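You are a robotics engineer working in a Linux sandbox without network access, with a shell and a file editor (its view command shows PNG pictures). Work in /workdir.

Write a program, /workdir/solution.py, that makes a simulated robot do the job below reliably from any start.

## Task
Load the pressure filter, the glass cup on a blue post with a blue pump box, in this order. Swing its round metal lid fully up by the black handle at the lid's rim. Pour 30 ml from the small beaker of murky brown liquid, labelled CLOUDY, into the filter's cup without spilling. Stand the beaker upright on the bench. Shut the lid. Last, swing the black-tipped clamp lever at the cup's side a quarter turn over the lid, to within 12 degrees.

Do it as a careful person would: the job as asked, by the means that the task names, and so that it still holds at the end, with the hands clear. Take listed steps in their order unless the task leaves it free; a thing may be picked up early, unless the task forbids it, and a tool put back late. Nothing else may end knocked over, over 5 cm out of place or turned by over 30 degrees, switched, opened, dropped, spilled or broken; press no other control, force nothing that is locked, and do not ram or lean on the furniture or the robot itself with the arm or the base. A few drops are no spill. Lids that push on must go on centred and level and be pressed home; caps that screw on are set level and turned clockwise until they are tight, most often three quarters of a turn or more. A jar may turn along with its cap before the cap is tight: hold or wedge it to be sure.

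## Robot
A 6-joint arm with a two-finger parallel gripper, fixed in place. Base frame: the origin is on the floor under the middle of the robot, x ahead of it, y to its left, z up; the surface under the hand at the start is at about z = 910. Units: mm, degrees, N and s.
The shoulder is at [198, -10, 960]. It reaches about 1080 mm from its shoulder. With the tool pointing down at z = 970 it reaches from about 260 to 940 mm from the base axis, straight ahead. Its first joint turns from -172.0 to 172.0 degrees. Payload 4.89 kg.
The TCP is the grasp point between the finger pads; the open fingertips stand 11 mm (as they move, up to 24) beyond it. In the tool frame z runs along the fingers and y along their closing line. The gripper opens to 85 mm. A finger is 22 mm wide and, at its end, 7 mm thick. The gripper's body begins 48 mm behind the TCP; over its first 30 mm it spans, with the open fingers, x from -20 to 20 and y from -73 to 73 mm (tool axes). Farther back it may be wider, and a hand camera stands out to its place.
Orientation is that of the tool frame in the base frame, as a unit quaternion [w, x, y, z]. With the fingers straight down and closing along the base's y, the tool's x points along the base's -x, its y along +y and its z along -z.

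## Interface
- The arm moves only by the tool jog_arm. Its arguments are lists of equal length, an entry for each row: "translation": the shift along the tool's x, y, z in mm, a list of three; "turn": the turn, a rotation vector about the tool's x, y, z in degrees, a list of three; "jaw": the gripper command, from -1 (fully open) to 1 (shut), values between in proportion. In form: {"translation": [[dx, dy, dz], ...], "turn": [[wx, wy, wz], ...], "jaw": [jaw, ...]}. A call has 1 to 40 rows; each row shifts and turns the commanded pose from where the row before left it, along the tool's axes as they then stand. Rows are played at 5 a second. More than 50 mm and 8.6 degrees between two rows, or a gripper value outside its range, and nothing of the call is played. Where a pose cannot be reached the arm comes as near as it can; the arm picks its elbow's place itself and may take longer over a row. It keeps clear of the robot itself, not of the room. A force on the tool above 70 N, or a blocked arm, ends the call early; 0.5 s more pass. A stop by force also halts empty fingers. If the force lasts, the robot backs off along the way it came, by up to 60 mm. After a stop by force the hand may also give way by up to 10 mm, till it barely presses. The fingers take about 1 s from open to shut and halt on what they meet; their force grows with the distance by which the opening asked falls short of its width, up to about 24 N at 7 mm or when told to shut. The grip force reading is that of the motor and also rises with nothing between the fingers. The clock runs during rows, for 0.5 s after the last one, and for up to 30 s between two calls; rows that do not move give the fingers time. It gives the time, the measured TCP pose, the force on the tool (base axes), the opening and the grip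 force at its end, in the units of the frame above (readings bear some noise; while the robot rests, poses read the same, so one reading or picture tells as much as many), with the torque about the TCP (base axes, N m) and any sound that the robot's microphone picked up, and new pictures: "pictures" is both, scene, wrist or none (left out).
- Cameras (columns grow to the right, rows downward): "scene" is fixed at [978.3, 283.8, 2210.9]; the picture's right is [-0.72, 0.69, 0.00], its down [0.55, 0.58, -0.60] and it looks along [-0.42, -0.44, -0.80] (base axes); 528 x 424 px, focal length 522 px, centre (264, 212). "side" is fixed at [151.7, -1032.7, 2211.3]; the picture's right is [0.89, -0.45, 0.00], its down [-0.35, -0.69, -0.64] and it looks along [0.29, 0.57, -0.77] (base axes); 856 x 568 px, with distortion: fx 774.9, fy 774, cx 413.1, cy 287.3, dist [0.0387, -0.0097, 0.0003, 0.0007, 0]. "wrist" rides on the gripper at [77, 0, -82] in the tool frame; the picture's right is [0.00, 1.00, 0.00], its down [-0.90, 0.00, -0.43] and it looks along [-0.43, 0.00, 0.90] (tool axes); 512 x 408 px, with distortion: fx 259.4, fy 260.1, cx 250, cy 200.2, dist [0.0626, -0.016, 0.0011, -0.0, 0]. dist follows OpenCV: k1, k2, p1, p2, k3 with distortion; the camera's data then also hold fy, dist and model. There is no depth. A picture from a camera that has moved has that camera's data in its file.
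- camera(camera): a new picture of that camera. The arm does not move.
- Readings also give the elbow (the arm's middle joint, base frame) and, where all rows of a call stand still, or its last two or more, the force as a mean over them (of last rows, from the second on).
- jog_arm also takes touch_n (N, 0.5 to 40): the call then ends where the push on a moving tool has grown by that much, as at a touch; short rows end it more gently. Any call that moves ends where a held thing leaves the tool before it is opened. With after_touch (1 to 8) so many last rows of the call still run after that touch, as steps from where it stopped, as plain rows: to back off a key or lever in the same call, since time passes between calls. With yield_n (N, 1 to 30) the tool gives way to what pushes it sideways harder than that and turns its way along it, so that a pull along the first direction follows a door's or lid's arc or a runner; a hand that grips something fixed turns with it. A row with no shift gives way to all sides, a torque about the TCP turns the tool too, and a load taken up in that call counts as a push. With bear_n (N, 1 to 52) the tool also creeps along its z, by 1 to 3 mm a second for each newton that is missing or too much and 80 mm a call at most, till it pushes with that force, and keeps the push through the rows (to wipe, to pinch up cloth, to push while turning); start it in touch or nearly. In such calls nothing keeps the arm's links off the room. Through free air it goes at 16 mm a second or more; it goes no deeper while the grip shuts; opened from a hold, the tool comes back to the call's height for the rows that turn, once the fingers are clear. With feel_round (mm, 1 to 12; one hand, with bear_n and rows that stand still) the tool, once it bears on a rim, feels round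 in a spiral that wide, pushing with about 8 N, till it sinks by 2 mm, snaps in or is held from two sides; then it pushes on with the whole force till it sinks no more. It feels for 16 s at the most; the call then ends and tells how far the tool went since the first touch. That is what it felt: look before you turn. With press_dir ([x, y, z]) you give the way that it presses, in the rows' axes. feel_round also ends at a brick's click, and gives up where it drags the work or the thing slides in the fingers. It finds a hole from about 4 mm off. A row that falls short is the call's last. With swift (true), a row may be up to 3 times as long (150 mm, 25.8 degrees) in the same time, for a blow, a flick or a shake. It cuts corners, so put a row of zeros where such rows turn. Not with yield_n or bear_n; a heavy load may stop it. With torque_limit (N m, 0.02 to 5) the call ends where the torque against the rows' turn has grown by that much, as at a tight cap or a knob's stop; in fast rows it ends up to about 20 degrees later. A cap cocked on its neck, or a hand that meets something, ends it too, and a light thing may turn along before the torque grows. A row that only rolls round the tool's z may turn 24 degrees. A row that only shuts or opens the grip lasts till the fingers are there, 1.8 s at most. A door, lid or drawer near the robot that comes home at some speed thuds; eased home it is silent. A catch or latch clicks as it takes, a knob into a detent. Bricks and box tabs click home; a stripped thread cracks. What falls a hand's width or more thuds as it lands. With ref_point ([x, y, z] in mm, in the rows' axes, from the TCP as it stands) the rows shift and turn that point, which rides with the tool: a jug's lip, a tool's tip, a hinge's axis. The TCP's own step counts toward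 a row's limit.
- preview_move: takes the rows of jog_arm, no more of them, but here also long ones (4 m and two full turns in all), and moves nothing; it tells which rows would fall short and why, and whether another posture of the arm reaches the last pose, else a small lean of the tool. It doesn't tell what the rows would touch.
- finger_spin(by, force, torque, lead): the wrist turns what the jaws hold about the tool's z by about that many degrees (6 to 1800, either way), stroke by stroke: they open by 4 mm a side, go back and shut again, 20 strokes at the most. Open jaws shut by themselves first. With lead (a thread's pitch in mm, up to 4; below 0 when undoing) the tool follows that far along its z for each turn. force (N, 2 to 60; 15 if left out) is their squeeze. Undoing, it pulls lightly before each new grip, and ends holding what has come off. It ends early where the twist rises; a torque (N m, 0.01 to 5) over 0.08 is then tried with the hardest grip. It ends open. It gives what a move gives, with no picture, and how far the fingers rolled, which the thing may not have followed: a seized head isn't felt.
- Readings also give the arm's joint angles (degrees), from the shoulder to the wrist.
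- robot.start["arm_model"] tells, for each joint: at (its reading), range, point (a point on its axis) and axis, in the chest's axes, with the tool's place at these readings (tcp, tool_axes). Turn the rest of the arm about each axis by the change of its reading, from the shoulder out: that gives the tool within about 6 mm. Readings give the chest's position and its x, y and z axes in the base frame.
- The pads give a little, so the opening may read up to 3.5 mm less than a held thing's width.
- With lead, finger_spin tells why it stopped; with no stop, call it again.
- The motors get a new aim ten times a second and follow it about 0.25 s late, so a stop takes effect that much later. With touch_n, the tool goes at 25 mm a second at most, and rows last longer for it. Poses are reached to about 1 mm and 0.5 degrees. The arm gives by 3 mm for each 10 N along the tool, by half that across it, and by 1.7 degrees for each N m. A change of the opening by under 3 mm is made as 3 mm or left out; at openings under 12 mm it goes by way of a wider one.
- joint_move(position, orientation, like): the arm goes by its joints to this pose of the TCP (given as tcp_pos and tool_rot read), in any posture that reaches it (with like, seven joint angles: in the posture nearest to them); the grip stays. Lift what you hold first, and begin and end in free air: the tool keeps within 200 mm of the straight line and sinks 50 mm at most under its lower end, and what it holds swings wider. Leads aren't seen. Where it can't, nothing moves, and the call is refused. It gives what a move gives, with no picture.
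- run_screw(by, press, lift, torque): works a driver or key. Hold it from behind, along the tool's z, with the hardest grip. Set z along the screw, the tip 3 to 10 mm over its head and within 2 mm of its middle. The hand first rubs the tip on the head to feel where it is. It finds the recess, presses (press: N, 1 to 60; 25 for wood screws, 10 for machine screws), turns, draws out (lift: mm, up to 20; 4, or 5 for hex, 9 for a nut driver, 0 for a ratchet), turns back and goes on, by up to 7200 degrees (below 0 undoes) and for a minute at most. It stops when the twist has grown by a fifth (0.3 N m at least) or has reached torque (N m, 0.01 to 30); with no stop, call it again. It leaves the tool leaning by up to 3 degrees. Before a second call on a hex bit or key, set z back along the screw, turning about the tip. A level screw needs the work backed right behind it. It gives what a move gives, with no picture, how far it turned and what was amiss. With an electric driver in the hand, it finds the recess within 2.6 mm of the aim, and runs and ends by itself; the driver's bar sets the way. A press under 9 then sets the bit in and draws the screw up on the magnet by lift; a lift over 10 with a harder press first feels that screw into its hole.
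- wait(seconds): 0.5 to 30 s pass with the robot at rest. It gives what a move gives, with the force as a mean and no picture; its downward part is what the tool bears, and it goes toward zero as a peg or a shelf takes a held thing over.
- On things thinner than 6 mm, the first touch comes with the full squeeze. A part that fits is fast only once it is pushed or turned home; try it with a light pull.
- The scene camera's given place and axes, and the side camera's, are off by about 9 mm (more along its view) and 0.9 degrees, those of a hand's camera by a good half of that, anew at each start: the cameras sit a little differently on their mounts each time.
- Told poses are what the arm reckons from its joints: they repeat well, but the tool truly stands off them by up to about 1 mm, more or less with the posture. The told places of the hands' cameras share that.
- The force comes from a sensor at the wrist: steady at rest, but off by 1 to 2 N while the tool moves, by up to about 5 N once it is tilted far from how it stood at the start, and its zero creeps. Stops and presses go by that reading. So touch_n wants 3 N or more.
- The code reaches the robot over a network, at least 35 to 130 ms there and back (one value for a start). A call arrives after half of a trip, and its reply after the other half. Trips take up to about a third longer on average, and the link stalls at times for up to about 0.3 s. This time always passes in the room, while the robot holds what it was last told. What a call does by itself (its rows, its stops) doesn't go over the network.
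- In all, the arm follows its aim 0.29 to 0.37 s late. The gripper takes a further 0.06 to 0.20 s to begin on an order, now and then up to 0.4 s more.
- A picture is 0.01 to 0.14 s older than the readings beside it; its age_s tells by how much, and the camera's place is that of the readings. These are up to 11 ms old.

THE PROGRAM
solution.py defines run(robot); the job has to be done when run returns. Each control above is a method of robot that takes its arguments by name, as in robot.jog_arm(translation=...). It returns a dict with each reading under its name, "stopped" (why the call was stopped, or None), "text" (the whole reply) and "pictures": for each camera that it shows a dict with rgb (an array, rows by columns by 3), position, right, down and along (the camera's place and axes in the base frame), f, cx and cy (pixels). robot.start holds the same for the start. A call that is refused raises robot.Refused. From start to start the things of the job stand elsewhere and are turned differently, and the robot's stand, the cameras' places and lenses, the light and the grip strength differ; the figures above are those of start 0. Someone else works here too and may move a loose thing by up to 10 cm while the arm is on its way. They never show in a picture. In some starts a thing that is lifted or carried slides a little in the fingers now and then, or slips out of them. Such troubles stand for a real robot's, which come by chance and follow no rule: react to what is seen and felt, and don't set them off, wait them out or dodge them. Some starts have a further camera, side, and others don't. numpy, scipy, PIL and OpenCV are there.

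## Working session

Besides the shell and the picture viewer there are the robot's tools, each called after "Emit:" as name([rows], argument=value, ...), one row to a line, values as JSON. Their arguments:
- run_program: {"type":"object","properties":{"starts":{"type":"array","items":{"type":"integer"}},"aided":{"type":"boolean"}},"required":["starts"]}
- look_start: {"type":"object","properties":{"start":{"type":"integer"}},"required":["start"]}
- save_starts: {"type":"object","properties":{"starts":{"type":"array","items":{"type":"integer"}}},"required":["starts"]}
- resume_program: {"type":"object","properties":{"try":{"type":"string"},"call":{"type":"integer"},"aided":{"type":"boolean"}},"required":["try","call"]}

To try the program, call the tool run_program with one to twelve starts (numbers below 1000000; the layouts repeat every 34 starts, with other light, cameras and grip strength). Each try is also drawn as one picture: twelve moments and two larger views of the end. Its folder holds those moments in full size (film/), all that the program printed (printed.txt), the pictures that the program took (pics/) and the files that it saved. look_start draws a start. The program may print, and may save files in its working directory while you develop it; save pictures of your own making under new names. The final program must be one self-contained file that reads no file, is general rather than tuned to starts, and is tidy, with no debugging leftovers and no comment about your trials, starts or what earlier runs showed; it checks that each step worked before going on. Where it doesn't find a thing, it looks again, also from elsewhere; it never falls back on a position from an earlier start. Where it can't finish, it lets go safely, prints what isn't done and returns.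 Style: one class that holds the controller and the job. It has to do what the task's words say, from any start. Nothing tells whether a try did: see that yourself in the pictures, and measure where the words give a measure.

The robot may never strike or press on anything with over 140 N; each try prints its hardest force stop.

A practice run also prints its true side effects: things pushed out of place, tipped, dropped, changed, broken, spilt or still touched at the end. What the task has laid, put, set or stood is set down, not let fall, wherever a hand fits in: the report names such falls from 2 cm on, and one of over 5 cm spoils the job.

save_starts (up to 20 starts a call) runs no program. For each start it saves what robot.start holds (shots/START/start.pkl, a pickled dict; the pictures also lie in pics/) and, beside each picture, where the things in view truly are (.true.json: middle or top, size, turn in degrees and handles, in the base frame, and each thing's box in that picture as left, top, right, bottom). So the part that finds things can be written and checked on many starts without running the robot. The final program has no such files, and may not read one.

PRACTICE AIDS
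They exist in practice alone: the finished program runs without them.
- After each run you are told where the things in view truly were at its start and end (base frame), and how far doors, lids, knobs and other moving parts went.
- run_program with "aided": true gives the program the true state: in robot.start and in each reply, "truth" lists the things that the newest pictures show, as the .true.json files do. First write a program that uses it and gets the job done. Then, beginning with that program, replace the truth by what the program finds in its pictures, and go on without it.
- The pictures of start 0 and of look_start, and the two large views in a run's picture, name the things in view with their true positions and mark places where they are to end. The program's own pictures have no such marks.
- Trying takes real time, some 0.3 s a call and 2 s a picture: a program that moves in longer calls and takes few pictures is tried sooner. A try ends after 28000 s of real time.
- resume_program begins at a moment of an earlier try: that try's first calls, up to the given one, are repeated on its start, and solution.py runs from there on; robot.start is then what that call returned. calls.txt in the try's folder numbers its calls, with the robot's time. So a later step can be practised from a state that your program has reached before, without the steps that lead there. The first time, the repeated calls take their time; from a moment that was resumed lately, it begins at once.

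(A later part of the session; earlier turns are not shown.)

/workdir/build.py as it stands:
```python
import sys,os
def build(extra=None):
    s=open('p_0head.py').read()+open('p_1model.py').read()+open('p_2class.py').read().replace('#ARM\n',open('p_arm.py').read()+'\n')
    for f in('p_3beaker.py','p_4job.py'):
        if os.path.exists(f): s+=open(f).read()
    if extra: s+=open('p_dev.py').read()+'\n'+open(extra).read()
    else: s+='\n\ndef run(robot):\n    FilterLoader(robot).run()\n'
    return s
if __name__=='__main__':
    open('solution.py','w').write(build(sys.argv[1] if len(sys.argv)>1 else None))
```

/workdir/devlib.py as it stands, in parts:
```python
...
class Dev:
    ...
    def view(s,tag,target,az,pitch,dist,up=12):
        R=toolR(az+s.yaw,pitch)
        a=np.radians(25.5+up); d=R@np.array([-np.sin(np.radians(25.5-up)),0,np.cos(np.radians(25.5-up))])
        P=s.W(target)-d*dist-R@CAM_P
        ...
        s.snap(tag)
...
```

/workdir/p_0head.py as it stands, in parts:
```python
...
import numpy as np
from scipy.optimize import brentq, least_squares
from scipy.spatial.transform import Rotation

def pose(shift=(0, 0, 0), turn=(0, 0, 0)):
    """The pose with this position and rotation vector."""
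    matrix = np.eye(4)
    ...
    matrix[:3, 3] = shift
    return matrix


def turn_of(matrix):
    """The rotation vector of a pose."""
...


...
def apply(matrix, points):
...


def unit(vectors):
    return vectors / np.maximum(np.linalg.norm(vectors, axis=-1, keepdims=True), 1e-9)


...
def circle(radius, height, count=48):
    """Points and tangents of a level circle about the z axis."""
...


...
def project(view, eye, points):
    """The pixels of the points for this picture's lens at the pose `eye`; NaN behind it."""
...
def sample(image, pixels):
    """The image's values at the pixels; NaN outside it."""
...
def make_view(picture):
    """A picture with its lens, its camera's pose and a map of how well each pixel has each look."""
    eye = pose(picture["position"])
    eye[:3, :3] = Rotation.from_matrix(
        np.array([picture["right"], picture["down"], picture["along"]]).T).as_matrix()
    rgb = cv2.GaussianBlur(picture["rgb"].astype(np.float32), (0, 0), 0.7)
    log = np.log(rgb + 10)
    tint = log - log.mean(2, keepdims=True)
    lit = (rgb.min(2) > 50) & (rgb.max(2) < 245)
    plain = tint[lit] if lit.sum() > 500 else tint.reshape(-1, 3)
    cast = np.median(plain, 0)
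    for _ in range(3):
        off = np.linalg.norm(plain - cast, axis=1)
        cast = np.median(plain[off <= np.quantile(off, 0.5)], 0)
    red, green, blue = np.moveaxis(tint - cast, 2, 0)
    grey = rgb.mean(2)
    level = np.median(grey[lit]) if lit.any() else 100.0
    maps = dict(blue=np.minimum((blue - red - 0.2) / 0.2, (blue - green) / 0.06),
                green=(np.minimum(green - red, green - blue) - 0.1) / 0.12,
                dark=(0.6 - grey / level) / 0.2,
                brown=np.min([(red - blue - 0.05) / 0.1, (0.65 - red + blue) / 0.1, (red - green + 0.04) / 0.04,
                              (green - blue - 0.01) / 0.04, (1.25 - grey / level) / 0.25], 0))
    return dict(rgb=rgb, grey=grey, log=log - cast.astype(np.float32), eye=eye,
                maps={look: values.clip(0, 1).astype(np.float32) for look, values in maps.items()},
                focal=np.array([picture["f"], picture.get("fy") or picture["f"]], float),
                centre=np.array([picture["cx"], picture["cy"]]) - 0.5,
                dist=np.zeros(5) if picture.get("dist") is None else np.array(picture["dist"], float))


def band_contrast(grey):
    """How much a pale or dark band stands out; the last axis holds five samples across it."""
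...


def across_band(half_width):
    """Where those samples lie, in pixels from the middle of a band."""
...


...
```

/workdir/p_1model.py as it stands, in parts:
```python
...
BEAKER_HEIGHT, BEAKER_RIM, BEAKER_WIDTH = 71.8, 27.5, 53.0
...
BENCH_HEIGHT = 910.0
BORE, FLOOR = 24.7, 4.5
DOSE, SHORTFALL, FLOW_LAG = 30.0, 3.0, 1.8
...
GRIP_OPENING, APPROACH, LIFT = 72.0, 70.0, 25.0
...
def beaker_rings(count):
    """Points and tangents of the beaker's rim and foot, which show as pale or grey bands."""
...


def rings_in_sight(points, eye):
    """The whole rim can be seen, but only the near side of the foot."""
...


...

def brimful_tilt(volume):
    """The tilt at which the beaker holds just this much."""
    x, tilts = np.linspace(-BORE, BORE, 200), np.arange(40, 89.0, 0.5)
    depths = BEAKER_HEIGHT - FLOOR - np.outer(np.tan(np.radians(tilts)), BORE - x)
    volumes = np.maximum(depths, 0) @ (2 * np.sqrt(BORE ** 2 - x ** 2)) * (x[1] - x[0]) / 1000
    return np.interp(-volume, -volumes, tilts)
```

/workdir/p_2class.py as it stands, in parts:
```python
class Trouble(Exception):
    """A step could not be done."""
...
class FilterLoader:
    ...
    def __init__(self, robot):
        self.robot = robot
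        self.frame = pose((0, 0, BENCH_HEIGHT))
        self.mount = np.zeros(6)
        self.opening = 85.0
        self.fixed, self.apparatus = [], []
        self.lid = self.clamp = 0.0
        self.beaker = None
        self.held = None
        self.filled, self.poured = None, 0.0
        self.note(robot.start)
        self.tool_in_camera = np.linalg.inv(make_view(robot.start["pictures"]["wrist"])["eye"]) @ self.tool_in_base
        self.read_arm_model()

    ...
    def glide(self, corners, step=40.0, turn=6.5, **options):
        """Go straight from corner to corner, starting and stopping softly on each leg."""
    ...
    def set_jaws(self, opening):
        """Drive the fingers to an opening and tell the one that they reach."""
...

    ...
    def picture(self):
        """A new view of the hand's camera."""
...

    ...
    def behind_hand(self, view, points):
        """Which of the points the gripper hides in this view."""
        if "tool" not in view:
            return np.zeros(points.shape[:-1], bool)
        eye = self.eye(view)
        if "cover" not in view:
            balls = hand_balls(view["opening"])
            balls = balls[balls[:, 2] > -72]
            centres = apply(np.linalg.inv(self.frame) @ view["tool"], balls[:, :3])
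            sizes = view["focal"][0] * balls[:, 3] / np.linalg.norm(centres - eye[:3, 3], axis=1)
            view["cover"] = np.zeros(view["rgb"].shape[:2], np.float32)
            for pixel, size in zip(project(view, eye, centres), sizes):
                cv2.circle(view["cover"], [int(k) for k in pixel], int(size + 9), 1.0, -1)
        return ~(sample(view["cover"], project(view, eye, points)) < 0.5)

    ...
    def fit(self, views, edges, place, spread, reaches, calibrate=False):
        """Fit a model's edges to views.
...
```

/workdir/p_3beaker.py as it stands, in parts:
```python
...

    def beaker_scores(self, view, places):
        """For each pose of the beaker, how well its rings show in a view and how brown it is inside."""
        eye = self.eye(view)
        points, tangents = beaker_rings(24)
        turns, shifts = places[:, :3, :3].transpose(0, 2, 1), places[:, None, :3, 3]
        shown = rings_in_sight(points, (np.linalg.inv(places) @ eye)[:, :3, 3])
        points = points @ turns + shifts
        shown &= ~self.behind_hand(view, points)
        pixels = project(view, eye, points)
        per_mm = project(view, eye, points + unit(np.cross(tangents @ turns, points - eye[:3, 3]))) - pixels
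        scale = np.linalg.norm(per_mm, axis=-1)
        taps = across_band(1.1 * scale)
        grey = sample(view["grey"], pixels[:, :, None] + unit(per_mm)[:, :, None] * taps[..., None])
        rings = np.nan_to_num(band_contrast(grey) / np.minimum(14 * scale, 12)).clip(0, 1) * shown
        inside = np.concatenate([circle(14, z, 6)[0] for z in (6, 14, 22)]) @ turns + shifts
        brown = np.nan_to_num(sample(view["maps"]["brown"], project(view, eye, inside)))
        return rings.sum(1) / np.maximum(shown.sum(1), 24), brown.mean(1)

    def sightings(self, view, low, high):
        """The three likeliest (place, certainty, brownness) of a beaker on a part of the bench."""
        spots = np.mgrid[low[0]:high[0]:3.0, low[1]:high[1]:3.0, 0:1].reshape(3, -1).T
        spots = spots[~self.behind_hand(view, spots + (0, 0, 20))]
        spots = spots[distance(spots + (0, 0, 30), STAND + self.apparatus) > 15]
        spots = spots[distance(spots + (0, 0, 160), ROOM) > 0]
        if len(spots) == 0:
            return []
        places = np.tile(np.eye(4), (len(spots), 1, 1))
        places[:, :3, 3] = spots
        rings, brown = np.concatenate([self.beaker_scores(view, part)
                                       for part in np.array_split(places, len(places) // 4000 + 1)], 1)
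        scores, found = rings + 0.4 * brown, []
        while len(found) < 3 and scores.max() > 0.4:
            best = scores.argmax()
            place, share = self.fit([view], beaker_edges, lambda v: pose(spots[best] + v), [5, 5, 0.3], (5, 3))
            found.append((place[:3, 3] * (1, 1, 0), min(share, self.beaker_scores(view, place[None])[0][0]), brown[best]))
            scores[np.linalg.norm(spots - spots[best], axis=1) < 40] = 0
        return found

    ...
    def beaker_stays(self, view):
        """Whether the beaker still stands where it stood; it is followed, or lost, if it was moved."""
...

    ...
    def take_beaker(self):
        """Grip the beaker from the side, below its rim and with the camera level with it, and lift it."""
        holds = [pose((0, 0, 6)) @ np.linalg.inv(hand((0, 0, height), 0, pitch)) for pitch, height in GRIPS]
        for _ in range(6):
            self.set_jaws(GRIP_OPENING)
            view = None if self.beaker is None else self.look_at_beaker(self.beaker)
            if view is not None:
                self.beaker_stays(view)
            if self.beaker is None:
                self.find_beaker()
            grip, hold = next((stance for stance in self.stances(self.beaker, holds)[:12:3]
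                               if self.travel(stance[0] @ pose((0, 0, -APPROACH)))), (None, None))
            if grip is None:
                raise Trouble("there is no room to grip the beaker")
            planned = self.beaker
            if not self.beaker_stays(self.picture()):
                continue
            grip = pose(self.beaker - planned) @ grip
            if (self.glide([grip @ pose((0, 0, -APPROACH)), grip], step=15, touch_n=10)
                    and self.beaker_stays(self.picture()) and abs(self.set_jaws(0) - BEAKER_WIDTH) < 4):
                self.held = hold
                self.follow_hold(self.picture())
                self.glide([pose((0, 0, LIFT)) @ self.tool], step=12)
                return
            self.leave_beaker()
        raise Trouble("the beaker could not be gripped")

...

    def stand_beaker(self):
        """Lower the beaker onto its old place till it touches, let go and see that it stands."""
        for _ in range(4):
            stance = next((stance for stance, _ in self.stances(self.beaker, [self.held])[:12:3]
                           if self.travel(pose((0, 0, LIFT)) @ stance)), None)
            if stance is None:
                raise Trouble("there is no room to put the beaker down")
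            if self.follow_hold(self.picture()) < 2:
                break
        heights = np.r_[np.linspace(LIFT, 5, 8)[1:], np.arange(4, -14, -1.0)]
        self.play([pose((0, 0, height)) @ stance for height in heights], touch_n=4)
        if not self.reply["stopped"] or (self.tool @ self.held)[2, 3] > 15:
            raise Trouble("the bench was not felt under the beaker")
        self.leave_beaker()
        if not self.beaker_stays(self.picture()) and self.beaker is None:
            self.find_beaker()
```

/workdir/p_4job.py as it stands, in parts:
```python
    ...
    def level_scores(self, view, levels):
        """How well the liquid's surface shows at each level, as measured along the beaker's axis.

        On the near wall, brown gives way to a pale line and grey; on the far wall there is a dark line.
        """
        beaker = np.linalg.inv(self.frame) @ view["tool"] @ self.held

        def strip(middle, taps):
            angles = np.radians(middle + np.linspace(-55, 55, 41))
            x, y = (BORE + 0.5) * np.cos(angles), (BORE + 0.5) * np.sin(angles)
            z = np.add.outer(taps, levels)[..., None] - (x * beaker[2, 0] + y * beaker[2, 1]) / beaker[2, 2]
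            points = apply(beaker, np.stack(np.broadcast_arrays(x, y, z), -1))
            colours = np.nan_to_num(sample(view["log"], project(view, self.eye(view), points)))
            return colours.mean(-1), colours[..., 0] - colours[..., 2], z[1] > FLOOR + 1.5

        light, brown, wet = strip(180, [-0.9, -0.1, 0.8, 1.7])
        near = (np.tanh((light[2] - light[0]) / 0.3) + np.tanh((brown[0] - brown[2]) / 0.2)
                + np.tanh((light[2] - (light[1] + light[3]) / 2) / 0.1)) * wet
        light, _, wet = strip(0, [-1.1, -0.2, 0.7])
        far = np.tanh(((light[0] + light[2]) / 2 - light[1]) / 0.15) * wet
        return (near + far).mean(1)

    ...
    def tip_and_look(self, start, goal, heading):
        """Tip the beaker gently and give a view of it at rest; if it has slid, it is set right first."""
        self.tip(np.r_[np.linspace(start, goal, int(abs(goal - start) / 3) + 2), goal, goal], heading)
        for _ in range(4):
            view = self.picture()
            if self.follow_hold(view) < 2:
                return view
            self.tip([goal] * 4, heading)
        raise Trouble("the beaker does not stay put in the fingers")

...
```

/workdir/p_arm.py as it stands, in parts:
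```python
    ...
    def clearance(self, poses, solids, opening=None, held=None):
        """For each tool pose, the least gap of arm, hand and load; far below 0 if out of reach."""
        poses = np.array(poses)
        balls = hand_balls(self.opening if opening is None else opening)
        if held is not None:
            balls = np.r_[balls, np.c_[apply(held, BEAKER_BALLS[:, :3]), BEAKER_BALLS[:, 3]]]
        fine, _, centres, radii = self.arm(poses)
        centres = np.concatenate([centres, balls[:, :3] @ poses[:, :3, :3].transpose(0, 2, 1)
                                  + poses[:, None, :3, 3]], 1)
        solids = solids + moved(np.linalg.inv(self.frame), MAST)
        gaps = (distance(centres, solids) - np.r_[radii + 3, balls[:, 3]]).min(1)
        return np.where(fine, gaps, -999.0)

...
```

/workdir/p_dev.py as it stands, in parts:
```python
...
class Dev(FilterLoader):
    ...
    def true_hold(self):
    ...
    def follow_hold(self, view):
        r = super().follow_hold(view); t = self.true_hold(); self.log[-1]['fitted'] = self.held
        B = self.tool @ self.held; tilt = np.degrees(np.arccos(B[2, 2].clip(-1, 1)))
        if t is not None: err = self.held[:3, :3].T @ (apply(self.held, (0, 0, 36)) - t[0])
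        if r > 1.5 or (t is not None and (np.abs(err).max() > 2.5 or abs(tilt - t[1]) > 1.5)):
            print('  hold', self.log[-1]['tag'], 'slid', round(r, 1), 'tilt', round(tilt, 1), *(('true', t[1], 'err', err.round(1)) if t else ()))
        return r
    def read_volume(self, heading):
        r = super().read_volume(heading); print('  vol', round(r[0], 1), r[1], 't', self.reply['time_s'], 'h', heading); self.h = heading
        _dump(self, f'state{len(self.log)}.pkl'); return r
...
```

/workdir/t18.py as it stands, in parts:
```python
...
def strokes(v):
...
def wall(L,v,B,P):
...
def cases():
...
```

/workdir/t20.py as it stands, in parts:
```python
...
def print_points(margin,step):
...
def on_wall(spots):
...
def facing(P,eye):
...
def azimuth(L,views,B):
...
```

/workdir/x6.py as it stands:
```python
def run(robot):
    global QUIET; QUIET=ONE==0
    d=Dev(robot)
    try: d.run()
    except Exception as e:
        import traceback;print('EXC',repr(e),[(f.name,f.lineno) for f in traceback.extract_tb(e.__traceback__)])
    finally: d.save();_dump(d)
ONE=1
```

```bash
cd /workdir && cat > t21.py <<'E'
from t20 import *
def ring_score(self,view,places):
    eye = self.eye(view)
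    points, tangents = beaker_rings(32)
    turns, shifts = places[:, :3, :3].transpose(0, 2, 1), places[:, None, :3, 3]
    shown = rings_in_sight(points, (np.linalg.inv(places[:1]) @ eye)[:, :3, 3])[0]
    points,tangents=points[shown],tangents[shown];foot=points[:,2]<10
    points = points @ turns + shifts
    pixels = project(view, eye, points)
    per_mm = project(view, eye, points + unit(np.cross(tangents @ turns, points - eye[:3, 3]))) - pixels
    scale = np.linalg.norm(per_mm, axis=-1)
    grey = sample(view["grey"], pixels[:, :, None] + unit(per_mm)[:, :, None] * across_band(1.1 * scale)[..., None])
    r=np.tanh(np.nan_to_num(band_contrast(grey)).clip(0)/SAT)
    return r[:,foot].mean(1),r[:,~foot].mean(1)
SAT=20
def learn(L,ref,pre,B):
    az=azimuth(L,[ref,pre],B)[0]
    P=on_wall(print_points(1.2,0.45)+(az,0));eye=apply(np.linalg.inv(B),L.eye(ref)[:3,3])
    f=facing(P,eye)
    # where the sight line leaves the wall on the near side
    d=unit(eye-P);t=-2*(P[:,:2]*d[:,:2]).sum(1)/(d[:,:2]**2).sum(1);Q=P+t[:,None]*d
    a=(np.degrees(np.arctan2(Q[:,1],Q[:,0]))-az+180)%360-180
    covered=(f<0)&(a>-92)&(a<64)&((a>-7)|((Q[:,2]>31)&(Q[:,2]<53)))
    w=wall(L,ref,B,P)*(np.abs(f)+.05)*~covered
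    k=np.argsort(-np.abs(w))[:600:2]
    return P[k],w[k]/np.abs(w[k]).sum(),(w[k]*wall(L,ref,B,P[k])).sum()/np.abs(w[k]).sum()
def track(L,v,H,P,w,WF=.4,WR=.4):
    tool=np.linalg.inv(L.frame)@v['tool'];rng=np.random.default_rng(0)
    def places(m):
        M=np.tile(np.eye(4),(len(m),1,1));M[:,:3,:3]=Rotation.from_rotvec(m[:,3:]*(0,1,0),degrees=True).as_matrix()
        M[:,:3,3]=m[:,:3]+(0,0,43)-43*M[:,:3,2];return tool@H@M
    def score(m):
        pl=places(m);s=np.nan_to_num(sample(strokes(v),project(v,L.eye(v),P@pl[:,:3,:3].transpose(0,2,1)+pl[:,None,:3,3])))@w
        a,b=ring_score(L,v,pl);return s+WF*a+WR*b-0.004*np.abs(m).sum(1),s,a,b
    m=np.concatenate([rng.normal(0,np.array([5,.3,6,4])*k,(n,4)) for k,n in((.1,200),(.3,800),(1,5000))]);s=score(m)[0]
    for k in range(8):
        top=np.argsort(-s)[:30];m,s=m[top],s[top]
        new=m[rng.integers(30,size=600)]+rng.uniform(0,.6,(600,1))*(m[rng.integers(30,size=600)]-m[rng.integers(30,size=600)])+rng.normal(0,[.4,.2,.3,.4],(600,4))*.8**k
        m,s=np.r_[m,new],np.r_[s,score(new)[0]]
    b=m[[s.argmax()]];return np.linalg.inv(tool)@places(b)[0],np.ravel(score(b))
if __name__=='__main__':
  for run,L,V,nom,ref,pre,later in cases():
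    tool=np.linalg.inv(L.frame)@ref['tool']
    B,sh=L.fit([ref],beaker_edges,lambda v:tool@nom@pose(v),[.02,2,2],(5,3));H0=np.linalg.inv(tool)@B
    P,w,self_=learn(L,ref,pre,B);print(run,'self',self_.round(2))
    for k in later:
        v=V[k];t0=time.time();H,sc=track(L,v,H0,P,w);R=np.linalg.inv(H0)
        tr=min(((apply(np.linalg.inv(v['tool']),t['centre']),t['tilt']) for t in v['e']['truth'] if 'beaker' in t['name']),key=lambda b:np.linalg.norm(b[0]))
        print(' ',k[:6],'move',(apply(R@H,(0,0,36))-(0,0,36)).round(1),turn_of(R@H)[1].round(1),'true',(apply(R,tr[0])-(0,0,36)).round(1),'tilt',np.degrees(np.arccos((v['tool']@H)[2,2])).round(1),tr[1],sc[1:].round(2),round(time.time()-t0,1))
E
python3 t21.py
```

```text
009_start16 self 0.91
  12_B0 move [-0.  -0.5 -0.1] -0.1 true [ 0.3  0.2 -1.3] tilt 0.5 1 [0.88 0.62 0.43] 0.7
  13_A0 move [ 0.3 -0.5 -0.1] -0.0 true [ 0.6  0.4 -1.1] tilt 0.3 0 [0.88 0.73 0.36] 0.4
  14_A20 move [ 0.5 -0.4 -0.1] 0.1 true [ 1.1  0.5 -0.8] tilt 19.4 20 [0.87 0.75 0.31] 0.4
  15_A38 move [ 0.1 -0.5 -0.2] 0.2 true [ 1.  -0.5 -0.6] tilt 37.1 37 [0.88 0.88 0.44] 0.4
012_start27 self 0.78
  12_B0 move [-0.6  0.   0. ] 0.1 true [-1.4  0.6 -0.1] tilt 0.3 1 [0.74 0.71 0.27] 0.5
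  13_A0 move [-0.3  0.   0.1] 0.3 true [-1.5  0.7 -0.5] tilt 3.0 3 [0.66 0.46 0.37] 0.4
  14_A20 move [-0.6  0.   0.1] 0.2 true [-0.6  0.3 -0.3] tilt 21.7 22 [0.54 0.8  0.34] 0.4
  15_A38 move [-0.5  0.   0. ] 0.2 true [-0.9  0.3 -0.5] tilt 40.3 41 [0.59 0.68 0.74] 0.4
012_start4 self 0.87
  12_B0 move [-3.1  2.  -9.4] 1.1 true [-2.8 -0.2 -9.1] tilt 1.1 1 [0.73 0.64 0.36] 0.5
  13_A0 move [-3.4  1.8 -9.4] 1.1 true [ -2.3   1.5 -10.1] tilt 8.8 8 [0.6  0.66 0.42] 0.4
  14_A20 move [ -0.5  -0.  -10.6] 4.5 true [-2.3  0.4 -9.3] tilt 17.9 15 [0.17 0.42 0.31] 0.4
  15_A38 move [-3.   1.8 -9.4] 1.4 true [-2.5  1.2 -9.6] tilt 32.8 33 [0.35 0.46 0.47] 0.4
012_start33 self 0.88
  12_B0 move [-0.9  0.5 -0.5] 0.3 true [-0.4 -0.5 -0.5] tilt 0.1 0 [0.19 0.68 0.55] 0.6
  13_A0 move [-0.3  0.6 -0.5] 0.2 true [-1.2 -0.8  0.4] tilt 0.5 1 [0.22 0.48 0.5 ] 0.4
  14_A20 move [-2.8  0.6  0.2] 3.4 true [-0.7 -0.2  0.4] tilt 23.5 20 [0.12 0.54 0.34] 0.4
  15_A38 move [-1.4  0.5 -0.6] 0.4 true [-0.8 -0.4 -0.5] tilt 37.8 37 [0.15 0.46 0.47] 0.4
013_start33 self 0.89
  16_pou move [-2.9 -1.2 -0.6] 0.4 true [-3.2  1.4 -0.1] tilt 0.3 0 [0.8  0.61 0.58] 0.5
  17_tip move [-2.7 -1.2 -0.5] 0.2 true [-3.3  0.7 -0.3] tilt 0.2 0 [0.78 0.64 0.52] 0.4
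  18_tip move [-2.7 -1.2 -0.5] 0.2 true [-3.3  0.9 -0.3] tilt 0.2 0 [0.8  0.62 0.59] 0.4
  19_tip move [-3.2 -1.2  0.2] -1.5 true [-3.2  1.3  0. ] tilt 10.6 12 [0.75 0.51 0.38] 0.4
  20_tip move [-2.6  0.5 -0.8] 1.0 true [-3.1  0.5 -0.3] tilt 55.2 55 [0.17 0.48 0.7 ] 0.4
  21_tip move [-2.4 -1.2 -0.6] 0.4 true [-2.3  1.1  0.3] tilt 0.6 0 [0.72 0.62 0.54] 0.4
  22_tip move [-3.1 -1.2  0.1] -1.3 true [-2.8  0.8 -0.4] tilt 10.6 12 [0.77 0.57 0.34] 0.4
  23_sta move [-5.1 -1.4 -0.2] -1.5 true [-5.3  0.9  0.3] tilt 1.4 2 [0.71 0.77 0.55] 0.4
```

```bash
cd /workdir && cat > t22.py <<'E'
from t21 import *
def track(L,v,H,P,w,WF=.4,WR=.4):
    tool=np.linalg.inv(L.frame)@v['tool'];rng=np.random.default_rng(0);spread=np.array([5,.8,6,.4,3,2])
    def places(m):
        M=np.tile(np.eye(4),(len(m),1,1));M[:,:3,:3]=Rotation.from_rotvec(m[:,3:],degrees=True).as_matrix()
        M[:,:3,3]=m[:,:3]+(0,0,43)-43*M[:,:3,2];return tool@H@M
    def score(m):
        pl=places(m);s=np.nan_to_num(sample(strokes(v),project(v,L.eye(v),P@pl[:,:3,:3].transpose(0,2,1)+pl[:,None,:3,3])))@w
        a,b=ring_score(L,v,pl);return s+WF*a+WR*b-0.03*np.abs(m/spread).sum(1),s,a,b
    m=np.concatenate([rng.normal(0,spread*k,(n,6)) for k,n in((0,1),(.1,300),(.3,1500),(1,12000))]);s=score(m)[0]
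    for k,n in enumerate(np.geomspace(300,15,14).astype(int)):
        top=np.argsort(-s)[:n];m,s=m[top],s[top];a,b,c=m[rng.integers(n,size=(3,900))]
        new=a+rng.uniform(0,.5,(900,1))*(b-c)+rng.normal(0,[.4,.3,.3,.2,.4,.5],(900,6))*.85**k
        m,s=np.r_[m,new],np.r_[s,score(new)[0]]
    b=m[[s.argmax()]];return np.linalg.inv(tool)@places(b)[0],np.ravel(score(b)),np.ravel(score(0*b))
if __name__=='__main__':
  for run,L,V,nom,ref,pre,later in cases():
    tool=np.linalg.inv(L.frame)@ref['tool']
    B,sh=L.fit([ref],beaker_edges,lambda v:tool@nom@pose(v),[.02,2,2],(5,3));H=H0=np.linalg.inv(tool)@B
    P,w,self_=learn(L,ref,pre,B);print(run,'self',self_.round(2))
    for k in later:
        v=V[k];t0=time.time();H,sc,s0=track(L,v,H,P,w);R=np.linalg.inv(H0)
        tr=min(((apply(np.linalg.inv(v['tool']),t['centre']),t['tilt']) for t in v['e']['truth'] if 'beaker' in t['name']),key=lambda b:np.linalg.norm(b[0]))
        print(' ',k[:6],(apply(R@H,(0,0,36))-(0,0,36)).round(1),turn_of(R@H).round(1),'true',(apply(R,tr[0])-(0,0,36)).round(1),'tilt',np.degrees(np.arccos((v['tool']@H)[2,2])).round(1),tr[1],sc.round(2),s0[0].round(2))
E
time python3 t22.py
```

```text
009_start16 self 0.91
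  12_B0 [ 0.1 -0.7 -0.1] [-0.  -0.1 -0.5] true [ 0.3  0.2 -1.3] tilt 0.5 1 [1.29 0.88 0.65 0.44] 0.91
  13_A0 [ 0.7 -0.4 -0. ] [-0.  -0.2  0.2] true [ 0.6  0.4 -1.1] tilt 0.4 0 [1.3  0.88 0.74 0.37] 1.29
  14_A20 [ 0.7 -0.3 -0.1] [-0.   0.   0.4] true [ 1.1  0.5 -0.8] tilt 19.4 20 [1.33 0.87 0.82 0.35] 1.28
  15_A38 [ 0.2 -0.3 -0.2] [-0.   0.1  0.3] true [ 1.  -0.5 -0.6] tilt 37.0 37 [1.43 0.88 0.96 0.43] 1.42
012_start27 self 0.78
  12_B0 [-0.7  0.1  0.1] [-0.   0.1  0. ] true [-1.4  0.6 -0.1] tilt 0.3 1 [1.11 0.73 0.71 0.26] 1.1
  13_A0 [-0.5  0.1  0.1] [-0.1  0.1  0.1] true [-1.5  0.7 -0.5] tilt 2.9 3 [0.98 0.66 0.46 0.36] 0.99
  14_A20 [-0.6  0.1  0.1] [-0.1  0.3  0. ] true [-0.6  0.3 -0.3] tilt 21.7 22 [0.97 0.52 0.8  0.36] 0.98
  15_A38 [-0.4  0.1 -0. ] [-0.1  0.2 -0.2] true [-0.9  0.3 -0.5] tilt 40.3 41 [1.14 0.59 0.67 0.72] 1.14
012_start4 self 0.87
  12_B0 [-2.4  1.2 -9.5] [-0.2  1.   1.6] true [-2.8 -0.2 -9.1] tilt 1.1 1 [0.98 0.73 0.66 0.36] 0.35
  13_A0 [-2.6  1.2 -9.5] [-0.2  1.1  1.6] true [ -2.3   1.5 -10.1] tilt 8.8 8 [1.08 0.62 0.77 0.39] 1.06
  14_A20 [-3.5  1.2 -9.3] [-0.2  1.   1.6] true [-2.3  0.4 -9.3] tilt 14.4 15 [0.51 0.26 0.33 0.32] 0.49
  15_A38 [-3.   1.2 -9.5] [-0.2  1.2  1.6] true [-2.5  1.2 -9.6] tilt 32.7 33 [0.76 0.36 0.55 0.46] 0.71
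012_start33 self 0.88
  12_B0 [-0.8 -1.4 -0.3] [0.  0.1 0.1] true [-0.4 -0.5 -0.5] tilt 0.3 0 [1.2  0.73 0.72 0.61] 0.22
  13_A0 [-0.5 -1.4 -0.5] [0.  0.4 0.1] true [-1.2 -0.8  0.4] tilt 0.5 1 [1.3  0.79 0.77 0.5 ] 1.28
  14_A20 [-0.1 -1.3 -0.3] [ 0.  -0.2  0.1] true [-0.7 -0.2  0.4] tilt 19.8 20 [1.09 0.68 0.62 0.44] 1.04
  15_A38 [-0.4 -1.4 -0.6] [0.  0.6 0.1] true [-0.8 -0.4 -0.5] tilt 38.0 37 [1.16 0.62 0.75 0.64] 1.09
013_start33 self 0.89
  16_pou [-2.9  0.  -0.6] [0.2 0.4 2.6] true [-3.2  1.4 -0.1] tilt 0.5 0 [1.33 0.82 0.82 0.66] 0.04
  17_tip [-2.8  0.  -0.7] [0.2 0.6 2.6] true [-3.3  0.7 -0.3] tilt 0.4 0 [1.34 0.8  0.78 0.58] 1.34
  18_tip [-2.7  0.  -0.7] [0.3 0.5 2.6] true [-3.3  0.9 -0.3] tilt 0.4 0 [1.34 0.81 0.77 0.56] 1.33
  19_tip [-2.2  0.  -0.5] [0.3 0.2 2.7] true [-3.2  1.3  0. ] tilt 12.3 12 [1.18 0.76 0.66 0.41] 1.12
  20_tip [-2.3  0.  -0.7] [0.3 0.7 2.7] true [-3.1  0.5 -0.3] tilt 54.9 55 [0.79 0.3  0.49 0.74] 0.75
  21_tip [-2.7  0.1 -0.7] [0.3 0.7 2.7] true [-2.3  1.1  0.3] tilt 0.7 0 [1.25 0.75 0.73 0.52] 1.23
  22_tip [-2.2  0.1 -0.5] [0.3 0.2 2.7] true [-2.8  0.8 -0.4] tilt 12.1 12 [1.21 0.77 0.72 0.41] 1.16
  23_sta [-4.6 -0.1 -0.1] [ 0.2 -1.8  2.9] true [-5.3  0.9  0.3] tilt 1.7 2 [1.4  0.74 0.97 0.8 ] 0.4
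real	0m37.106s
user	0m34.160s
sys	0m6.213s
```

```bash
cd /workdir && python3 - <<'E'
s=open('p_3beaker.py').read()
a=s.index('    def beaker_scores(self');b=s.index('    def sightings(')
s=s[:a]+'''    def ring_contrasts(self, view, places, count):
        """For each pose of the beaker and point of its rings: its contrast, if in sight, and px per mm."""
        eye = self.eye(view)
        points, tangents = beaker_rings(count)
        shown = rings_in_sight(points, (np.linalg.inv(places) @ eye)[:, :3, 3])
        points, tangents = apply_each(places, points), tangents @ places[:, :3, :3].transpose(0, 2, 1)
        shown &= ~self.behind_hand(view, points)
        pixels = project(view, eye, points)
        per_mm = project(view, eye, points + unit(np.cross(tangents, points - eye[:3, 3]))) - pixels
        scale = np.linalg.norm(per_mm, axis=-1)
        taps = across_band(1.1 * scale)
        grey = sample(view["grey"], pixels[:, :, None] + unit(per_mm)[:, :, None] * taps[..., None])
        return np.nan_to_num(band_contrast(grey)).clip(0) * shown, shown, np.nan_to_num(scale, nan=1.0)

    def beaker_scores(self, view, places):
        """For each pose of the beaker, how well its rings show in a view and how brown it is inside."""
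        contrasts, shown, scale = self.ring_contrasts(view, places, 24)
        rings = np.minimum(contrasts / np.minimum(14 * scale, 12), 1)
        inside = apply_each(places, np.concatenate([circle(14, z, 6)[0] for z in (6, 14, 22)]))
        brown = np.nan_to_num(sample(view["maps"]["brown"], project(view, self.eye(view), inside)))
        return rings.sum(1) / np.maximum(shown.sum(1), 24), brown.mean(1)

'''+s[b:]
a=s.index('            planned = self.beaker');b=s.index('    def stand_beaker(')
s=s[:a]+'''            planned, before = self.beaker, self.picture()
            if not self.beaker_stays(before):
                continue
            grip = pose(self.beaker - planned) @ grip
            if (self.glide([grip @ pose((0, 0, -APPROACH)), grip], step=15, touch_n=10)
                    and self.beaker_in_jaws(self.picture(), hold) is not None
                    and abs(self.set_jaws(0) - BEAKER_WIDTH) < 4.5):
                view = self.picture()
                self.held = self.beaker_in_jaws(view, hold)
                if self.held is not None:
                    self.learn_print(view, before)
                    self.glide([pose((0, 0, LIFT)) @ self.tool], step=12)
                    return
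            self.leave_beaker()
        raise Trouble("the beaker could not be gripped")

    def leave_beaker(self):
        self.held = None
        self.set_jaws(GRIP_OPENING)
        self.glide([self.tool @ pose((0, 0, -APPROACH))], step=20)

    def hand_in(self, view):
        return np.linalg.inv(self.frame) @ view["tool"]

    def beaker_in_jaws(self, view, hold):
        """The exact hold, if the beaker stands between the fingers as planned; else None."""
        planned = self.hand_in(view) @ hold
        place, _ = self.fit([view], beaker_edges, lambda v: planned @ pose(v), [0.02, 2, 1], (7, 5, 3))
        if self.beaker_scores(view, place[None])[0][0] < 0.35 or abs(place[2, 3] - planned[2, 3]) > 3:
            return None
        return np.linalg.inv(self.hand_in(view)) @ place

    def strokes(self, view, points):
        """How much darker than their surroundings the points show, from -1 to 1."""
        return np.nan_to_num(sample(view["strokes"], project(view, self.eye(view), points)))

    def learn_print(self, view, before):
        """Keep how the beaker's label and scale look in the hand; two views tell which way they face."""
        place, turns, scores = self.hand_in(view) @ self.held, np.arange(0, 360, 2.0), 0.0
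        spots, thin = print_spots(0, 0.9)
        for each in (view, before):
            eye, found = apply(np.linalg.inv(place), self.eye(each)[:3, 3]), []
            for rise in np.arange(-1.5, 1.6, 0.5):
                points = on_wall(spots + np.c_[turns, 0 * turns + rise][:, None])
                weights = (np.abs(facing(points, eye)) + 0.2) * np.where(thin, 1, 0.4)
                found.append((self.strokes(each, apply(place, points)) * unit(weights)).sum(1))
            scores += np.max(found, 0)
        turn, eye = turns[scores.argmax()], apply(np.linalg.inv(place), self.eye(view)[:3, 3])
        points = on_wall(print_spots(1.2, 0.45)[0] + (turn, 0))
        sight, front = unit(eye - points), facing(points, eye)
        near = points - sight * (BEAKER_WIDTH * front / (1 - sight[:, 2] ** 2))[:, None]
        angle = (np.degrees(np.arctan2(near[:, 1], near[:, 0])) - turn + 180) % 360 - 180
        covered = (front < 0) & (angle > -92) & (angle < 64) & ((angle > -7) | (np.abs(near[:, 2] - 42) < 11))
        weights = self.strokes(view, apply(place, points)) * (np.abs(front) + 0.05) * ~covered
        best = np.argsort(-np.abs(weights))[:600:2]
        self.pattern = points[best], weights[best] / np.abs(weights[best]).sum()

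    def follow_hold(self, view):
        """Whether the beaker has slid in the fingers; its print and rings tell where it now sits."""
        tool, (points, weights) = self.hand_in(view), self.pattern
        random, spread = np.random.default_rng(0), np.array([5, 0.8, 6, 0.4, 3, 2])

        def holds(slides):
            motions = np.tile(np.eye(4), (len(slides), 1, 1))
            motions[:, :3, :3] = Rotation.from_rotvec(slides[:, 3:], degrees=True).as_matrix()
            motions[:, :3, 3] = slides[:, :3] + 43 * ((0, 0, 1) - motions[:, :3, 2])
            return self.held @ motions

        def merits(slides):
            places = tool @ holds(slides)
            rings = np.tanh(self.ring_contrasts(view, places, 32)[0] / 20)
            return (self.strokes(view, apply_each(places, points)) @ weights + 0.0125 * rings[:, :32].sum(1)
                    + 0.035 * rings[:, 32:].sum(1) - 0.03 * np.abs(slides / spread).sum(1))

        slides = np.concatenate([random.normal(0, spread * size, (count, 6))
                                 for size, count in ((0, 1), (0.1, 300), (0.3, 1500), (1, 12000))])
        scores = merits(slides)
        unmoved = scores[0]
        for generation, count in enumerate(np.geomspace(300, 15, 14).astype(int)):
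            best = np.argsort(-scores)[:count]
            first, second, third = slides[random.choice(best, (3, 900))]
            tried = (first + random.uniform(0, 0.5, (900, 1)) * (second - third)
                     + random.normal(0, (0.4, 0.3, 0.3, 0.2, 0.4, 0.5), (900, 6)) * 0.85 ** generation)
            slides, scores = np.r_[slides[best], tried], np.r_[scores[best], merits(tried)]
        self.merit = (scores.max().round(2), unmoved.round(2))
        if scores.max() < unmoved + 0.12:
            return False
        self.held = holds(slides[[scores.argmax()]])[0]
        return True

'''+s[b:]
s=s.replace("if self.follow_hold(self.picture()) < 2:","if not self.follow_hold(self.picture()):")
open('p_3beaker.py','w').write(s)
s=open('p_4job.py').read()
s=s.replace("if self.follow_hold(view) < 2:","if not self.follow_hold(view):").replace('np.linalg.inv(self.frame) @ view["tool"] @ self.held','self.hand_in(view) @ self.held')
open('p_4job.py','w').write(s)
s=open('p_0head.py').read()
s=s.replace('''def unit(''','''def apply_each(matrices, points):
    return points @ matrices[:, :3, :3].transpose(0, 2, 1) + matrices[:, None, :3, 3]


def unit(''')
s=s.replace('''    return dict(rgb=rgb, grey=grey, log=log - cast.astype(np.float32), eye=eye,
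''','''    strokes = np.tanh((cv2.GaussianBlur(log.mean(2), (0, 0), 2.5) - log.mean(2)) / 0.12)
    return dict(rgb=rgb, grey=grey, log=log, strokes=strokes, eye=eye,
''').replace("from scipy.optimize import brentq, least_squares\n","")
open('p_0head.py','w').write(s)
s=open('p_1model.py').read()
s=s.replace("BORE, FLOOR = 24.7, 4.5","""BORE, FLOOR = 24.7, 5.0
# The label's word, the scale's lines and its numbers: from and to (degrees), height and half height.
PRINT = ([(-81, -15, 42, 2.8)] + [(0, (28, 16)[k % 2], 5.1 + 5.22 * k, 0) for k in range(1, 11)]
         + [(42, 58, 5.1 + 10.44 * k, 2.2) for k in range(1, 6)])""")
s=s.replace('''def brimful_tilt''','''def print_spots(margin, step):
    """Spots (angle, height) that cover the beaker's print, and which of them lie on thin lines."""
    parts = [np.mgrid[start - 2 * margin:end + 2 * margin + 0.01:2.2 * step,
                      height - half - margin:height + half + margin + 0.01:step].reshape(2, -1).T
             for start, end, height, half in PRINT]
    return np.concatenate(parts), np.repeat([half == 0 for *_, half in PRINT], [len(part) for part in parts])


def on_wall(spots):
    angle, radius = np.radians(spots[..., 0]), BEAKER_WIDTH / 2
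    return np.stack([radius * np.cos(angle), radius * np.sin(angle), spots[..., 1]], -1)


def facing(points, eye):
    """How squarely the beaker's wall faces the eye at these points; below 0 on its far side."""
    return (unit(eye - points) * points)[..., :2].sum(-1) / (BEAKER_WIDTH / 2)


def brimful_tilt''')
open('p_1model.py','w').write(s)
s=open('p_2class.py').read()
s=s.replace("        self.held = None\n        self.filled","        self.held = self.pattern = None\n        self.filled")
s=s.replace('''centres = apply(np.linalg.inv(self.frame) @ view["tool"], balls[:, :3])''','''centres = apply(self.hand_in(view), balls[:, :3])''')
open('p_2class.py','w').write(s)
s=open('p_arm.py').read()
s=s.replace('''        centres = np.concatenate([centres, balls[:, :3] @ poses[:, :3, :3].transpose(0, 2, 1)
                                  + poses[:, None, :3, 3]], 1)''','''        centres = np.concatenate([centres, apply_each(poses, balls[:, :3])], 1)''')
open('p_arm.py','w').write(s)
s=open('p_dev.py').read()
a=s.index("        r = super().follow_hold");b=s.index("    def read_volume")
s=s[:a]+'''        old = self.held; r = super().follow_hold(view); t = self.true_hold(); self.log[-1]['fitted'] = self.held
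        B = self.tool @ self.held; tilt = np.degrees(np.arccos(B[2, 2].clip(-1, 1))); M = np.linalg.inv(old) @ self.held
        if t is not None: err = self.held[:3, :3].T @ (apply(self.held, (0, 0, 36)) - t[0])
        if r or (t is not None and (np.abs(err).max() > 2.5 or abs(tilt - t[1]) > 1.5)):
            print('  hold', self.log[-1]['tag'][:6], 'slid', (apply(M, (0, 0, 43)) - (0, 0, 43)).round(1), turn_of(M)[1].round(1), *self.merit, 'tilt', round(tilt, 1), *(('true', t[1], 'err', err.round(1)) if t else ()))
        return r
'''+s[b:]
open('p_dev.py','w').write(s)
E
cat > t23.py <<'E'
from t18 import cases
from logs import *
for run,L,V,nom,ref,pre,later in cases():
    L.held=H0=L.beaker_in_jaws(ref,nom)
    print(run,None if H0 is None else ((np.linalg.inv(nom)@H0)[:3,3].round(1),L.beaker_scores(ref,(L.hand_in(ref)@H0)[None])[0].round(2)))
    L.learn_print(ref,pre);R=np.linalg.inv(H0);out=''
    for k in later:
        v=V[k];r=L.follow_hold(v);H=L.held;lv=np.arange(6,50,.1);tilt=np.degrees(np.arccos((v['tool']@H)[2,2]))
        sc=L.level_scores(v,lv)
        if r: print('  ',k[:6],(apply(R@H,(0,0,36))-(0,0,36)).round(1),turn_of(R@H).round(1),*L.merit)
        out+=f' {k[:2]}:{L.merit[0]-L.merit[1]:.2f}'+(f'/{1.9167*(lv[sc.argmax()]-FLOOR):.1f}ml' if tilt<25 else '')
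    print(out)
E
python3 t23.py
```

```text
009_start16 (array([0. , 0.1, 1.2]), array([0.85]))
   12_B0 [ 0.1 -0.6 -0.1] [-0.  -0.1 -0.4] 1.28 0.89
 12:0.39/46.4ml 13:0.01/46.2ml 14:0.04/45.2ml 15:0.01
012_start27 (array([-0. , -1.1, -0.4]), array([0.6]))
 12:0.02/45.4ml 13:0.00/45.6ml 14:0.03/45.4ml 15:0.03
012_start4 (array([-0. , -0.3,  0.1]), array([0.82]))
   12_B0 [-2.9  0.8 -9.5] [0.  1.  2.4] 0.98 0.35
 12:0.63/45.6ml 13:0.01/46.0ml 14:0.00/45.0ml 15:0.04
012_start33 (array([-0. ,  1. ,  0.7]), array([0.96]))
   12_B0 [-0.6 -1.4 -0.4] [-0.   0.1  0.1] 1.2 0.18
 12:1.02/45.6ml 13:0.00/45.8ml 14:0.05/44.9ml 15:0.02
013_start33 (array([-0. , -0.5, -0.1]), array([0.96]))
   16_pou [-3.   0.  -0.6] [0.2 0.4 2.6] 1.32 -0.0
   23_sta [-4.6 -0.1 -0.1] [ 0.3 -1.8  2.9] 1.41 0.7
 16:1.32/45.8ml 17:0.00/45.8ml 18:0.02/45.6ml 19:0.08/44.9ml 20:0.05 21:0.02/19.0ml 22:0.09/18.4ml 23:0.71/19.0ml
```

```bash
cd /workdir && sed -i 's/^ONE=1/ONE=0/' x6.py && python3 build.py x6.py
```

```text
(no output)
```

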